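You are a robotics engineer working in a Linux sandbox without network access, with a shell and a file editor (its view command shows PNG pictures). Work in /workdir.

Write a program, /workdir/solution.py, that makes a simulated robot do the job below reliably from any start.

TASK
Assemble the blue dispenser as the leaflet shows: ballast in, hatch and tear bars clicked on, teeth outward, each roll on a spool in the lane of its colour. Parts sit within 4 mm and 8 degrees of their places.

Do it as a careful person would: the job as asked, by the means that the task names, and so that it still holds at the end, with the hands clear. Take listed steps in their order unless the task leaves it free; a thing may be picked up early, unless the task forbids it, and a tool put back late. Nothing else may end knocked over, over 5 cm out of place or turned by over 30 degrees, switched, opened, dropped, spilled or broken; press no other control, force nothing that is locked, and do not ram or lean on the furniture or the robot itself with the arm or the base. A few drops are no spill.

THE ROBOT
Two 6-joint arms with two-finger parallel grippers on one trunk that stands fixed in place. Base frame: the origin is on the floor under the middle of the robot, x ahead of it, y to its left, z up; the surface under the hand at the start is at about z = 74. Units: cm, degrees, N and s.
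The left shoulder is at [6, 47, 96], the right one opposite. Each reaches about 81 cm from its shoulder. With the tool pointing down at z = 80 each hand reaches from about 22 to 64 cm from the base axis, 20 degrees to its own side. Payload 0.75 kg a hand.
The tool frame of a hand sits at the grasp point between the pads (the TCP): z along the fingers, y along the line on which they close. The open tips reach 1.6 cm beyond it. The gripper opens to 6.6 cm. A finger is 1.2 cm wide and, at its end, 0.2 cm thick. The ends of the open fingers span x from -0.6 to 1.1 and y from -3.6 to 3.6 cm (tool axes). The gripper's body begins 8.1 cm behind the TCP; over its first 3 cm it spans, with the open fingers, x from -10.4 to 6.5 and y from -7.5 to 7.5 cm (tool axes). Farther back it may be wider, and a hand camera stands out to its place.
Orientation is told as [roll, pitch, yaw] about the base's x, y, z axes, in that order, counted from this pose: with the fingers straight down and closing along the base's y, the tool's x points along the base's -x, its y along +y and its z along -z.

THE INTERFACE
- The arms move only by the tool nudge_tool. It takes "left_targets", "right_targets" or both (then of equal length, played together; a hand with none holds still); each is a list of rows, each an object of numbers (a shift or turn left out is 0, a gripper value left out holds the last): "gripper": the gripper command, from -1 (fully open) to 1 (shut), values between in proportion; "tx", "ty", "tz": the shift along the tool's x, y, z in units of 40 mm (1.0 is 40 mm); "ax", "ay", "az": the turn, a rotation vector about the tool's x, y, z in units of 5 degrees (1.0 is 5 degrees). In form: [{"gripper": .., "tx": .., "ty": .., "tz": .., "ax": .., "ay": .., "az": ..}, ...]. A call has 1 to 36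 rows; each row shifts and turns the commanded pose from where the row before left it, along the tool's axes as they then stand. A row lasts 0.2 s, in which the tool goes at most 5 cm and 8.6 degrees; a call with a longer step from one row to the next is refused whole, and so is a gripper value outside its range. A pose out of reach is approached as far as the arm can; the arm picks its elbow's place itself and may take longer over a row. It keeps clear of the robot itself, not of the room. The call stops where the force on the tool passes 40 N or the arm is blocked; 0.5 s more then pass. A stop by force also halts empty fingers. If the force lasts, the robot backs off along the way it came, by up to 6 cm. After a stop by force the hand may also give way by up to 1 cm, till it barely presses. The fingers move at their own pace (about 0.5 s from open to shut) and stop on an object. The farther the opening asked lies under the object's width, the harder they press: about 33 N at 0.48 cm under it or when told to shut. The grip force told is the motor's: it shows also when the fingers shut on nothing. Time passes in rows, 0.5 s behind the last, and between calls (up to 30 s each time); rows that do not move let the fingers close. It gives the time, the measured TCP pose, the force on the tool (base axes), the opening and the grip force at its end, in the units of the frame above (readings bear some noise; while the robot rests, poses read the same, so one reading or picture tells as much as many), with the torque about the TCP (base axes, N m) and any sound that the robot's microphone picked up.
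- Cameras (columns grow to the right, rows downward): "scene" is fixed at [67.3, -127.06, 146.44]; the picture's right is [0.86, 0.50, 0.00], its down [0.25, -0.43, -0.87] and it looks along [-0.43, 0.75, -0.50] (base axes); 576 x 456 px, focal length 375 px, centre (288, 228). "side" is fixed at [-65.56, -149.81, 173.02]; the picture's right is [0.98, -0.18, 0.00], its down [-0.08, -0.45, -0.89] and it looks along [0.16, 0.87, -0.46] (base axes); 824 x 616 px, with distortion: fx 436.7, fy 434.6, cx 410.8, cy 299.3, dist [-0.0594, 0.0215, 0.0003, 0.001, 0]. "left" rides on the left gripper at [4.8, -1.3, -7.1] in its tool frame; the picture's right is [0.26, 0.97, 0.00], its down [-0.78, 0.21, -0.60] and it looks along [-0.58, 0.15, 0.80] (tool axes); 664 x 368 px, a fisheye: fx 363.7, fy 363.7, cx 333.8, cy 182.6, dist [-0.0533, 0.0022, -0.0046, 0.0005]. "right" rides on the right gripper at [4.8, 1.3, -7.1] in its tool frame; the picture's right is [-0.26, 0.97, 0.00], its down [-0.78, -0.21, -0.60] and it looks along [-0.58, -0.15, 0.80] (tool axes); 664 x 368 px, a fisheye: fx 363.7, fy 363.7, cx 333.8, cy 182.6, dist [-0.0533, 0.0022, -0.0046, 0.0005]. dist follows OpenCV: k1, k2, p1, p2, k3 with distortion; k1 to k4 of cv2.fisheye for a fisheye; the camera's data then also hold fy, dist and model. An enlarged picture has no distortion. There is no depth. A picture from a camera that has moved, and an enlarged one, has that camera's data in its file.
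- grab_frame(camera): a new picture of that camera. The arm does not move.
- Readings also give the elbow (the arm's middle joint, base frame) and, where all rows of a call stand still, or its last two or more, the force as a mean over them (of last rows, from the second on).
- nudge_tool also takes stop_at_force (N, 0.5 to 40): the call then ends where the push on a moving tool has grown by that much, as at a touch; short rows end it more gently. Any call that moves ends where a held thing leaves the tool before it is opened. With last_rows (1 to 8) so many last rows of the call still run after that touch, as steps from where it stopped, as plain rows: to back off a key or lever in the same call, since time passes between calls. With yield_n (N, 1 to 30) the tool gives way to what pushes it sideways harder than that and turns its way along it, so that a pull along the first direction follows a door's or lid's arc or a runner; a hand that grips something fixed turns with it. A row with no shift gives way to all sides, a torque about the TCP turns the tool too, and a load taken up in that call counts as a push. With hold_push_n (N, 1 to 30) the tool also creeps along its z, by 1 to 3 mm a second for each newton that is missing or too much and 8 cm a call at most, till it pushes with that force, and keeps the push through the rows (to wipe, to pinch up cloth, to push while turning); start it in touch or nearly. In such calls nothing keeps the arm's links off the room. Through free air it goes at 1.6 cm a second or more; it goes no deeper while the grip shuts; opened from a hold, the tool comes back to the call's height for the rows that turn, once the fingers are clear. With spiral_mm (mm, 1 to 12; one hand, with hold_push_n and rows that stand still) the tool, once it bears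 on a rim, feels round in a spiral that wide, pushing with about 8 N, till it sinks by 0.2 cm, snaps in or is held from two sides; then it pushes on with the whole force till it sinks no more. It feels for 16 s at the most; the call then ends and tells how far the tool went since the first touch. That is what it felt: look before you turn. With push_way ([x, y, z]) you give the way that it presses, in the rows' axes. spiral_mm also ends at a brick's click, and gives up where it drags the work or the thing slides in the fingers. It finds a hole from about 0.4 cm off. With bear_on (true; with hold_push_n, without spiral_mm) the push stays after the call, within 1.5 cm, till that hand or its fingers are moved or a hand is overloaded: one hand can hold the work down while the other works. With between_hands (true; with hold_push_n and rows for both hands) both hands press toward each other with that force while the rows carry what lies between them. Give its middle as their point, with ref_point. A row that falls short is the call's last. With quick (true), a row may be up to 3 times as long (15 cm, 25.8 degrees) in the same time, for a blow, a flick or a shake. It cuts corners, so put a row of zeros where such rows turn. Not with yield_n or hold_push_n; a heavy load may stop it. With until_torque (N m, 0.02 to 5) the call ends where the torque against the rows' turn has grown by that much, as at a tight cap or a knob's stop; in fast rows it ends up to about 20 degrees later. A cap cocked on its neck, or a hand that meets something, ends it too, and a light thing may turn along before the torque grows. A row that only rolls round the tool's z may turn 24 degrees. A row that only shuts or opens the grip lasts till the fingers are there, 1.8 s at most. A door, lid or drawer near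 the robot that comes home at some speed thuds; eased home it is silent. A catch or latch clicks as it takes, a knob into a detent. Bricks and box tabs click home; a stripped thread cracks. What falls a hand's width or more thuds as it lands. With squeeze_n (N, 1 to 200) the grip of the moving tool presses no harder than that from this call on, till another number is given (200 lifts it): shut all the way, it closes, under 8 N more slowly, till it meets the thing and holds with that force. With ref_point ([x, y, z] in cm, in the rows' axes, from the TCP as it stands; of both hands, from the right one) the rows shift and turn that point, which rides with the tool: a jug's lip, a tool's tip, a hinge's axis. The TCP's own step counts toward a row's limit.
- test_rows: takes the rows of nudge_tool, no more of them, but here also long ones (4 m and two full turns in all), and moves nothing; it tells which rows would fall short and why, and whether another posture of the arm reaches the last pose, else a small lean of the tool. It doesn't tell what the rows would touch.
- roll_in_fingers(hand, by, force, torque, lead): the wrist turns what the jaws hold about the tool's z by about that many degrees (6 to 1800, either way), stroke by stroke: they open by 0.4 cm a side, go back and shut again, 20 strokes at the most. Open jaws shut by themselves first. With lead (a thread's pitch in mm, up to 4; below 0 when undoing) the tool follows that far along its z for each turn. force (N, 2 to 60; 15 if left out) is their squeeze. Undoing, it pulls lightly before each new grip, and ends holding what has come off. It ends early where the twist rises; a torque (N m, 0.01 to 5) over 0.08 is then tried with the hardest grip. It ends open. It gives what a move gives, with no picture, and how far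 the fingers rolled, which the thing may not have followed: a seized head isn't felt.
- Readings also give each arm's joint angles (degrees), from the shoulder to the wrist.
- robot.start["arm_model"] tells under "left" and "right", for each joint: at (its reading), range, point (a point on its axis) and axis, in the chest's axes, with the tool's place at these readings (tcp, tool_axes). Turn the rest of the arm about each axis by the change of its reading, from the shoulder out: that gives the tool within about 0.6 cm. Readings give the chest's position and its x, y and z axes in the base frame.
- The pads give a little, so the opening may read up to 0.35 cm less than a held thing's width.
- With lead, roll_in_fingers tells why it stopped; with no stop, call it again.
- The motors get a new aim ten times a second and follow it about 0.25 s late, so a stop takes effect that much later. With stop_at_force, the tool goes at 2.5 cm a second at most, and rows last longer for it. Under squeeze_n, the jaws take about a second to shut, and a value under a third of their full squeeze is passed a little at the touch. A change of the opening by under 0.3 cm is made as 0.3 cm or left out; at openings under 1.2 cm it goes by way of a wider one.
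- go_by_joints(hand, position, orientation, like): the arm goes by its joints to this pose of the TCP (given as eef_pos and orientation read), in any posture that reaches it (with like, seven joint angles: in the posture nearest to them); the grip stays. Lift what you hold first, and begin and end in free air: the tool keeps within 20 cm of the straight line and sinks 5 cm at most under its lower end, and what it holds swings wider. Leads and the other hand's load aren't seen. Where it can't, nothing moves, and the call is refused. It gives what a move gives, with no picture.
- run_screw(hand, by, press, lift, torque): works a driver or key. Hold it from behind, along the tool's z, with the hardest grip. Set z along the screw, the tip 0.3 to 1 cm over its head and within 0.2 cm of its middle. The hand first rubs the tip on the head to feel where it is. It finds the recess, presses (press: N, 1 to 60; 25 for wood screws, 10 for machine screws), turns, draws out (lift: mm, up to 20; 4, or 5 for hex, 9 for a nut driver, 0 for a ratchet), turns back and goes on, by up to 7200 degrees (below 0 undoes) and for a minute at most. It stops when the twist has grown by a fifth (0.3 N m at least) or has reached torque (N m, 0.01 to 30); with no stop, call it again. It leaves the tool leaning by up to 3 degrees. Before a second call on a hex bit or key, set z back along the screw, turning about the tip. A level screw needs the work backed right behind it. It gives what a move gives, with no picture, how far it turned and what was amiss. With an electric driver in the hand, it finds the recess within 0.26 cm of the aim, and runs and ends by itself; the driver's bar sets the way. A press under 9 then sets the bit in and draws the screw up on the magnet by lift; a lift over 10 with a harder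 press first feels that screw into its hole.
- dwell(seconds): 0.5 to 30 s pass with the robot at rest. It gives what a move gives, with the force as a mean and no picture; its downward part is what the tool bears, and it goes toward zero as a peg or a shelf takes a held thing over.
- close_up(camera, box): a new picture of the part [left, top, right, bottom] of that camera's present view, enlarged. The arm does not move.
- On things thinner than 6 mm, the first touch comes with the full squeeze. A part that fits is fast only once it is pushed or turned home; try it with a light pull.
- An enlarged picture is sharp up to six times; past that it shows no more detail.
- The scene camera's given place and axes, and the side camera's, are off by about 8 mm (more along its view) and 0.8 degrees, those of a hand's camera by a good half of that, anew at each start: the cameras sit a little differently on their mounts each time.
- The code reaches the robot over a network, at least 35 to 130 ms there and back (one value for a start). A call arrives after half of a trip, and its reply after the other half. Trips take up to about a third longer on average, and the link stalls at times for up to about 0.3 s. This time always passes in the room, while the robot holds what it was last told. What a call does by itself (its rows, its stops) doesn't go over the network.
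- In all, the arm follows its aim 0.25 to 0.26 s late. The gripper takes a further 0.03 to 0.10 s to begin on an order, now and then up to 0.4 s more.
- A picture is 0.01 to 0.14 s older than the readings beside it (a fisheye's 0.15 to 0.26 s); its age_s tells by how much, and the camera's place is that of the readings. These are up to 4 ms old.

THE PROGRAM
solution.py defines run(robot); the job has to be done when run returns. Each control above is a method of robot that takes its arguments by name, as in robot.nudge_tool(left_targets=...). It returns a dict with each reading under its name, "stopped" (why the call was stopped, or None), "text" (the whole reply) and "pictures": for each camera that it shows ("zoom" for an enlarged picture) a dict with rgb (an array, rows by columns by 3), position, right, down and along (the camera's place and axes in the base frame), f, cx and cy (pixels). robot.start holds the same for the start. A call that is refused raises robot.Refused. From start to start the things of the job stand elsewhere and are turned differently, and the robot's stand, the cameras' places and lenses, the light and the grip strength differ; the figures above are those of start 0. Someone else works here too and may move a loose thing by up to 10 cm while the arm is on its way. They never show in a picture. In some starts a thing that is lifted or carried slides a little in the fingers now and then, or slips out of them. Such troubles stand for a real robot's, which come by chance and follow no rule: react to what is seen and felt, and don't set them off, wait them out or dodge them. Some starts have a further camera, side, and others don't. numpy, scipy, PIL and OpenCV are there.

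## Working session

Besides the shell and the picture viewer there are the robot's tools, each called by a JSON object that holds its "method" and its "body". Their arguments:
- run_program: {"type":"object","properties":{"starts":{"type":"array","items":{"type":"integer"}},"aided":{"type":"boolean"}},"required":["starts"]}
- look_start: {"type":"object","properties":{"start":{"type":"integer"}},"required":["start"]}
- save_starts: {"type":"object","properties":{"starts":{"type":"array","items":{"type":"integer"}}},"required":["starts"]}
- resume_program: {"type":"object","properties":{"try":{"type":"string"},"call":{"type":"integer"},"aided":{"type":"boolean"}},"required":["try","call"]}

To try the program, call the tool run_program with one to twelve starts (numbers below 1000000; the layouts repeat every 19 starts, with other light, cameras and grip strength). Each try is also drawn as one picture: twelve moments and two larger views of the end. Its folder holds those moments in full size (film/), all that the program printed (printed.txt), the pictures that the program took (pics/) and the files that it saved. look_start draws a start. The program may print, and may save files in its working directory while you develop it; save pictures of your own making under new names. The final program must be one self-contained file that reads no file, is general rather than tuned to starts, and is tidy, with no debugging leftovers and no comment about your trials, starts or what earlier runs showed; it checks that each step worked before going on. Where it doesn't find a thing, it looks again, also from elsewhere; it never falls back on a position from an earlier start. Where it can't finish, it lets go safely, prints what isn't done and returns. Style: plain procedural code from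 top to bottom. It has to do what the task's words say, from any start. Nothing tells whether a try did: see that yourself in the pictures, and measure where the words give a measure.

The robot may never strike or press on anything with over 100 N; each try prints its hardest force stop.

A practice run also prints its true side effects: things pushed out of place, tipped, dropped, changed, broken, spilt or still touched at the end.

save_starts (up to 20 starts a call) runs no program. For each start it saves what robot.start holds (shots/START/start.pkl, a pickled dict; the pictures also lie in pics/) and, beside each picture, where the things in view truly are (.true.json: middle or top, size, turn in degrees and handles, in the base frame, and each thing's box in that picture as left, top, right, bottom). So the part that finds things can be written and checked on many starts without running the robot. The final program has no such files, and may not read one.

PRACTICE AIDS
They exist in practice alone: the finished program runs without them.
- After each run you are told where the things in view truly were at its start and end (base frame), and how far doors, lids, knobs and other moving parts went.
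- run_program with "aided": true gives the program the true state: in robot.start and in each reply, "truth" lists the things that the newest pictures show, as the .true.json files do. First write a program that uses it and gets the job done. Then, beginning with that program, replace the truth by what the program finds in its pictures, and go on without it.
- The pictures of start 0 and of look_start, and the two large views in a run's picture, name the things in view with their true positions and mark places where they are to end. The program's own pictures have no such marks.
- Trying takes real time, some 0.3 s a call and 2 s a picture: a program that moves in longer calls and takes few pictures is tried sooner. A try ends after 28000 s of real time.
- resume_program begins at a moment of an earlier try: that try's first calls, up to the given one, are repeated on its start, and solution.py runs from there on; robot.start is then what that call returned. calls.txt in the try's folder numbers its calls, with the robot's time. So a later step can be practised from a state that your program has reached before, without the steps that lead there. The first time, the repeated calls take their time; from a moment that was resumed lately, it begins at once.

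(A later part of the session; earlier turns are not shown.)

```bash
cd /workdir && cat src/b_edges.py
```

```text
# ---------------------------------------------------------------- shapes, as convex solids with edges

def box(x0, x1, y0, y1, z0, z1):
    return [(x, y, z) for x in (x0, x1) for y in (y0, y1) for z in (z0, z1)]


def slab(x0, x1, outline):
    return [(x, y, z) for x in (x0, x1) for y, z in outline]


def loop(points):
    return [(points[i - 1], points[i]) for i in range(len(points))]


def circle(radius, z, count=48):
    return [(radius * np.cos(a), radius * np.sin(a), z) for a in np.arange(count) * 2 * np.pi / count]


def faces(solid):
    planes = ConvexHull(np.array(solid, float)).equations
    return planes[np.unique(planes.round(4), axis=0, return_index=True)[1]]


def shape(solids, lines=(), rounded=(), step=0.2):
    """Points along the edges of solids and along drawn lines; rounded solids only hide what is behind."""
    planes = [faces(solid) for solid in solids]
    edges = [(a, b, True) for a, b in lines]
    for solid, own in zip(solids, planes):
        touching = np.abs(np.array(solid) @ own[:, :3].T + own[:, 3]) < 1e-3
        for i, j in itertools.combinations(range(len(solid)), 2):
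            shared = own[touching[i] & touching[j], :3]
            if len(shared) == 2 and shared[0] @ shared[1] < 0.85:
                edges.append((solid[i], solid[j], False))
    points, ways, drawn = [], [], []
    for a, b, is_line in edges:
        a, b = np.array(a, float), np.array(b, float)
        count = max(1, int(norm(b - a) / step))
        points += [a + (b - a) * (k + 0.5) / count for k in range(count)]
        ways += [(b - a) / norm(b - a)] * count
        drawn += [is_line] * count
    points, ways = np.array(points), np.array(ways)
    u = np.cross(ways, [0.31, 0.57, 0.76])
    u /= norm(u, axis=1, keepdims=True)
    filled = np.zeros(len(points))
    for a in np.arange(24) * np.pi / 12 if solids else ():
        probe = points + 0.02 * (np.cos(a) * u + np.sin(a) * np.cross(ways, u))
        filled += np.any([(probe @ own[:, :3].T + own[:, 3]).max(1) < 0 for own in planes], axis=0)
    real = np.array(drawn) | ((np.abs(filled - 12) > 1.5) & (filled < 22))
    return {"points": points[real], "ways": ways[real], "planes": planes + [faces(solid) for solid in rounded]}


def thinned(model, keep):
    return dict(model, points=model["points"][keep], ways=model["ways"][keep])


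def hidden(planes, points, eye):
    result = np.zeros(len(points), bool)
    rays = eye - points
    for own in planes:
        outside, rate = points @ own[:, :3].T + own[:, 3] + 0.03, rays @ own[:, :3].T
        along = -outside / np.where(np.abs(rate) < 1e-9, 1e-9, rate)
        result |= np.where(rate < 0, along, 0).max(1).clip(0) < np.where(rate >= 0, along, 1).min(1).clip(None, 1)
    return result


def fingers(opening, length, margin=0.0):
    """The two wedge-shaped fingers in the tool frame."""
    return [[(TIP[0] + x, side * (opening / 2 + y), TIP[2] - back + (0 if back else margin))
             for back in (0, length)
             for x in (0.5 + 0.192 * back + margin, -0.5 - 0.363 * back - margin)
             for y in (-0.01 + 0.101 * back - margin, 0.175 + 0.443 * back + margin)] for side in (-1, 1)]


def body_shape():
    half, end, deck, floor, wall, notch = 8.9, 10.75, 3.79, 1.02, 1.75, 2.45
    solids = [box(-half, half, -end, end, 0, floor), box(-half, half, -end, -6.88, floor, deck),
              box(-half, half, -3.84, -2.37, floor, deck), box(-half, -5.03, -6.88, -3.84, floor, deck),
              box(5.03, half, -6.88, -3.84, floor, deck)]
    front = [(-2.37, floor), (-2.37, 4.55), (-0.7, 6.71), (1.13, 8.55), (2.67, 9.13)]
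    back = [(4.85, 9.13), (6.38, 8.88), (8.94, 7.36), (end, 4.02), (end, floor)]
    lines = []
    for x in LANES:
        solids.append(slab(x - 1.79, x + 1.79, [(-end, deck), (-10.46, 6.99), (-8.58, 6.99), (-7.99, deck)]))
        solids.append(box(x - 1.07, x + 1.07, -9.8, -9.25, 6.99, 7.55))
        for a, b in ((x - wall, x - notch), (x + wall, x + notch)):
            solids.append(slab(a, b, front + [(3.3, 8.1), (3.3, floor)]))
            solids.append(slab(a, b, back + [(4.23, floor), (4.23, 8.1)]))
            solids.append(box(a, b, 3.3, 4.23, floor, 6.52))
        lines += loop([(x - 1.51, -3.19, deck), (x + 1.51, -3.19, deck), (x + 1.51, -2.45, deck), (x - 1.51, -2.45, deck)])
        lines += loop([(x - 1.63, -end, 0.95), (x + 1.63, -end, 0.95), (x + 1.63, -end, 2.8), (x - 1.63, -end, 2.8)])
    borders = [-half] + [x + side * notch for x in LANES for side in (-1, 1)] + [half]
    solids += [slab(a, b, front + back) for a, b in zip(borders[::2], borders[1::2])]
    return shape(solids, lines)


def tube(inner, outer, z0, z1, count=16):
    rims = [circle(radius, z, count) for radius in (inner / np.cos(np.pi / count), outer) for z in (z0, z1)]
    return [[rim[i - 1] for rim in rims] + [rim[i] for rim in rims] for i in range(count)]


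def round_shape(circles, rounded, drums):
    """Circles (radius, height) on both faces of a thing that is alike either way up; drums show an outline."""
    rims = [np.array(circle(radius, side * z, int(16 + 24 * radius))) for radius, z in circles for side in (-1, 1)]
    points = np.vstack(rims)
    ways = np.cross([0, 0, 1], points)
    return dict(points=points, ways=ways / norm(ways, axis=1, keepdims=True), drums=drums,
                planes=[faces(solid) for solid in rounded])


def bar_shape():
    teeth = [(0.1505 * (i - 11), -1.395 if i % 2 else -1.245, 1.11) for i in range(23)]
    block = box(-1.695, 1.695, -0.785, 0.785, 0, 1.11)
    model = shape([block, box(-1.695, 1.695, -1.23, -0.785, 0.91, 1.11)], list(zip(teeth, teeth[1:])), step=0.1)
    return dict(thinned(model, np.abs(model["points"][:, 1] + 1.23) > 1e-3),
                from_afar=shape([block, box(-1.695, 1.695, -1.32, -0.785, 0.91, 1.11)], step=0.15))


LANES = (-5.61, 0.0, 5.61)
HOLES = (-10.0, 0.0, 10.0)
ROLL_EDGES, ROLL_WALL = [(5.41, 1.5), (4.06, 1.5), (3.82, 1.5)], tube(3.82, 5.41, -1.5, 1.5)
SPOOL_EDGES = [(3.59, 1.5), (3.3, 1.5), (3.3, 0.2), (0.8, 0.2), (0.8, 1.5), (0.32, 2.2)]
SPOOL_CORE = [circle(radius, -z, 16) + circle(radius, z, 16) for radius, z in ((3.5, 0.2), (0.8, 1.5), (0.4, 2.1))]
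STUBS = [(0.4, -2.1, -1.6), (0.4, 1.6, 2.1)]
MODELS = {"body": body_shape(), "bar": bar_shape(),
          "ballast": shape([box(-4.885, 4.885, -1.385, 1.385, 0, 1.18), box(-2.48, 2.48, -0.585, 0.585, 1.18, 2.08)]),
          "hatch": shape([box(-4.88, 4.88, -1.43, 1.43, 0, 0.45), box(-5.37, 5.37, -1.865, 1.865, 0.45, 0.73),
                          box(-2.125, 2.125, -0.575, 0.575, 0.73, 1.8)]),
          "board": shape([box(-3.6, 3.6, -14, 14, 0, 1.2)], step=0.3),
          "roll": round_shape(ROLL_EDGES, ROLL_WALL, [(5.41, -1.4, 1.4)]),
          "spool": round_shape(SPOOL_EDGES + [(3.75, 1.34)], tube(3.3, 3.62, -1.5, 1.5) + SPOOL_CORE
                               + tube(3.5, 3.75, -1.3, 1.3, 12), [(3.75, -1.2, 1.2)] + STUBS),
          "reel": round_shape(ROLL_EDGES + SPOOL_EDGES, tube(3.3, 5.41, -1.5, 1.5) + SPOOL_CORE,
                              [(5.41, -1.4, 1.4)] + STUBS)}


# ---------------------------------------------------------------- pictures, and fitting shapes to them

def project(picture, points):
    """Pixels of points given in the camera's axes."""
    x, y, z = np.atleast_2d(points).T
    if picture.get("model") == "fisheye":
        radius = np.hypot(x, y) + 1e-9
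        angle, k = np.arctan2(radius, z), picture["dist"]
        scale = angle * (1 + k[0] * angle ** 2 + k[1] * angle ** 4 + k[2] * angle ** 6 + k[3] * angle ** 8) / radius
    else:
        scale = 1 / np.maximum(z, 1e-3)
    return np.c_[picture["cx"] + picture["f"] * scale * x, picture["cy"] + picture.get("fy", picture["f"]) * scale * y]


def prepared(hand, picture):
    """Adds what the fits need: the camera's true pose, a smoothed copy, and what stands before the lens."""
    arm = ARM[hand]
    return dict(picture, hand=hand, q=arm["q"], camera=tool(hand) @ arm["mount"], maps={},
                smooth=cv2.GaussianBlur(np.sqrt(picture["rgb"].astype(np.float32) + 10), (0, 0), 0.8),
                screens=[(arm["mount"], [faces(solid) for solid in fingers(arm["opening"], 8.0, 0.06)])])


def wide_view(hand):
    return prepared(hand, STATE["robot"].grab_frame(camera=hand)["pictures"][hand])


def close_view(hand, points, margin=15):
    """An enlarged picture that takes in these points of the room."""
    lens = ARM[hand]["lens"]
    width, height = lens["size"]
    pixels = project(lens, apply(inv(tool(hand) @ ARM[hand]["mount"]), np.atleast_2d(points)))
    low, high = pixels.min(0).clip(0, (width, height)), pixels.max(0).clip(0, (width, height))
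    half = int(np.clip((high - low).max() / 2 + margin, 40, height / 2))
    u, v = ((low + high) / 2).clip(half, (width - half, height - half)).astype(int).tolist()
    reply = STATE["robot"].close_up(camera=hand, box=[u - half, v - half, u + half, v + half])
    return prepared(hand, reply["pictures"]["zoom"])


def in_sight(picture, points):
    """Which points (camera axes) lie in the picture with nothing before them."""
    height, width = picture["rgb"].shape[:2]
    pixels = project(picture, points)
    seen = (points[:, 2] > 1) & np.all((pixels > 3) & (pixels < (width - 4, height - 4)), axis=1)
    for frame, planes in picture["screens"]:
        seen[seen] = ~hidden(planes, apply(frame, points[seen]), frame[:3, 3])
    return seen


def visible(model, picture, T):
    eye = inv(T)[:3, 3]
    if picture["f"] / norm(eye) < 20:
        model = model.get("from_afar", model)
    for radius, z0, z1 in model.get("drums", ()):
        if norm(eye[:2]) > radius + 0.5:
            spread = np.degrees(np.arccos(radius / norm(eye[:2])))
            sides = [turn("z", heading(eye) + side * spread) @ (radius, 0, z)
                     for side in (-1, 1) for z in np.arange(z0, z1, 0.1)]
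            model = dict(model, points=np.vstack([model["points"], sides]),
                         ways=np.vstack([model["ways"], [(0, 0, 1)] * len(sides)]))
    seen = in_sight(picture, apply(T, model["points"]))
    seen[seen] = ~hidden(model["planes"], model["points"][seen], eye)
    return thinned(model, seen)


def edge_pixels(model, picture, T):
    pixels = project(picture, apply(T, model["points"]))
    along = project(picture, apply(T, model["points"] + 0.01 * model["ways"])) - pixels
    return pixels, along / (norm(along, axis=1, keepdims=True) + 1e-9)


def nearest_edges(model, picture, T, reach):
    """For each model point the image edge beside it: its pixel, its normal and its strength."""
    pixels, along = edge_pixels(model, picture, T)
    normal, steps = np.c_[-along[:, 1], along[:, 0]], np.arange(-reach - 2, reach + 3)
    profile = 0
    for shift in range(-2, 3):
        at = ((pixels + shift * along)[:, None] + steps[None, :, None] * normal[:, None]).astype(np.float32)
        profile = profile + cv2.remap(picture["smooth"], at[..., 0], at[..., 1], cv2.INTER_LINEAR,
                                      borderMode=cv2.BORDER_REPLICATE) / 5
    slope = norm(profile[:, 2:] - profile[:, :-2], axis=2)
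    before, here, after = slope[:, :-2], slope[:, 1:-1], slope[:, 2:]
    strength = np.where((here >= before) & (here > after) & (here > 0.15), np.minimum(here / 0.8, 1), 0)
    offset = steps[2:-2] + (0.5 * (before - after) / np.minimum(before - 2 * here + after, -1e-6)).clip(-1, 1)
    best = np.arange(len(pixels)), (strength * np.exp(-0.5 * (steps[2:-2] / (0.6 * reach)) ** 2)).argmax(1)
    return pixels + normal * offset[best][:, None], normal, strength[best]


def fit(model, picture, T, spread, reaches=(12, 9, 7, 5, 4, 3, 3), anchor=None):
    """Draws the pose T (camera axes) onto the picture's edges. It may leave its anchor by about spread
    along and about the model's axes. Returns the share of edge points that match, and the pose."""
    anchor = T if anchor is None else anchor
    six, prior = to_six(inv(anchor) @ T), np.diag(4 / np.square(spread))
    for reach in reaches:
        seen = visible(model, picture, anchor @ from_six(six))
        if len(seen["points"]) < 12:
            return 0.0, T
        found, normal, strength = nearest_edges(seen, picture, anchor @ from_six(six), reach)

        def misses(at):
            return ((found - project(picture, apply(anchor @ from_six(at), seen["points"]))) * normal).sum(1)

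        for _ in range(3):
            miss = misses(six)
            slopes = np.array([(miss - misses(six + 1e-3 * unit)) / 1e-3 for unit in np.eye(6)]).T
            weight = strength / (1 + (miss / (0.25 * reach)) ** 2) ** 2
            six = six + np.linalg.solve(slopes.T @ (slopes * weight[:, None]) + prior,
                                        slopes.T @ (weight * miss) - prior @ six)
    return np.mean(strength * (np.abs(misses(six)) < 0.4 * reaches[-1])), anchor @ from_six(six)


def edge_maps(picture, shrink):
    """How strongly an edge of each of eight directions passes through each pixel of a shrunk picture."""
    if shrink not in picture["maps"]:
        small = cv2.resize(picture["smooth"], None, fx=1 / shrink, fy=1 / shrink, interpolation=cv2.INTER_AREA)
        gx, gy = cv2.Sobel(small, cv2.CV_32F, 1, 0) / 4, cv2.Sobel(small, cv2.CV_32F, 0, 1) / 4
        maps = []
        for angle in np.arange(8, dtype=np.float32) * np.float32(np.pi / 8):
            across = norm(gx * np.cos(angle) + gy * np.sin(angle), axis=2)
            along = norm(gy * np.cos(angle) - gx * np.sin(angle), axis=2)
            edge = np.clip(across - 1.5 * along - 0.1, 0, 0.6) / 0.6
            maps.append(cv2.GaussianBlur(edge, (0, 0), 1.2) - cv2.GaussianBlur(edge, (0, 0), 6))
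        picture["maps"][shrink] = np.array(maps)
    return picture["maps"][shrink]


def search(model, picture, guesses, reach, shrink=3):
    """Shifts each guess across the picture by up to reach pixels; returns them, best match first."""
    reach = max(1, int(reach / shrink))
    maps = np.pad(edge_maps(picture, shrink), ((0, 0), (reach + 1,) * 2, (reach + 1,) * 2))
    sample = thinned(model, np.random.default_rng(0).permutation(len(model["points"]))[:750])
    results = []
    for T in guesses:
        seen = visible(sample, picture, T)
        if len(seen["points"]) < 12:
            continue
        pixels, along = edge_pixels(seen, picture, T)
        bins = np.round(np.arctan2(along[:, 0], -along[:, 1]) % np.pi / (np.pi / 8)).astype(int) % 8
        corners = np.round((pixels + 0.5) / shrink + 0.5).astype(int)
        score = sum(maps[b, v:v + 2 * reach + 1, u:u + 2 * reach + 1] for b, (u, v) in zip(bins, corners))
        dv, du = (np.array(np.unravel_index(score.argmax(), score.shape)) - reach) * shrink
        middle = apply(T, seen["points"]).mean(0)
        shift = np.array([du, dv, 0]) * middle[2] / picture["f"]
        results.append((score.max() / (len(bins) + 20), pose(shift) @ T))
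    return [T for _, T in sorted(results, key=lambda result: -result[0])]
```

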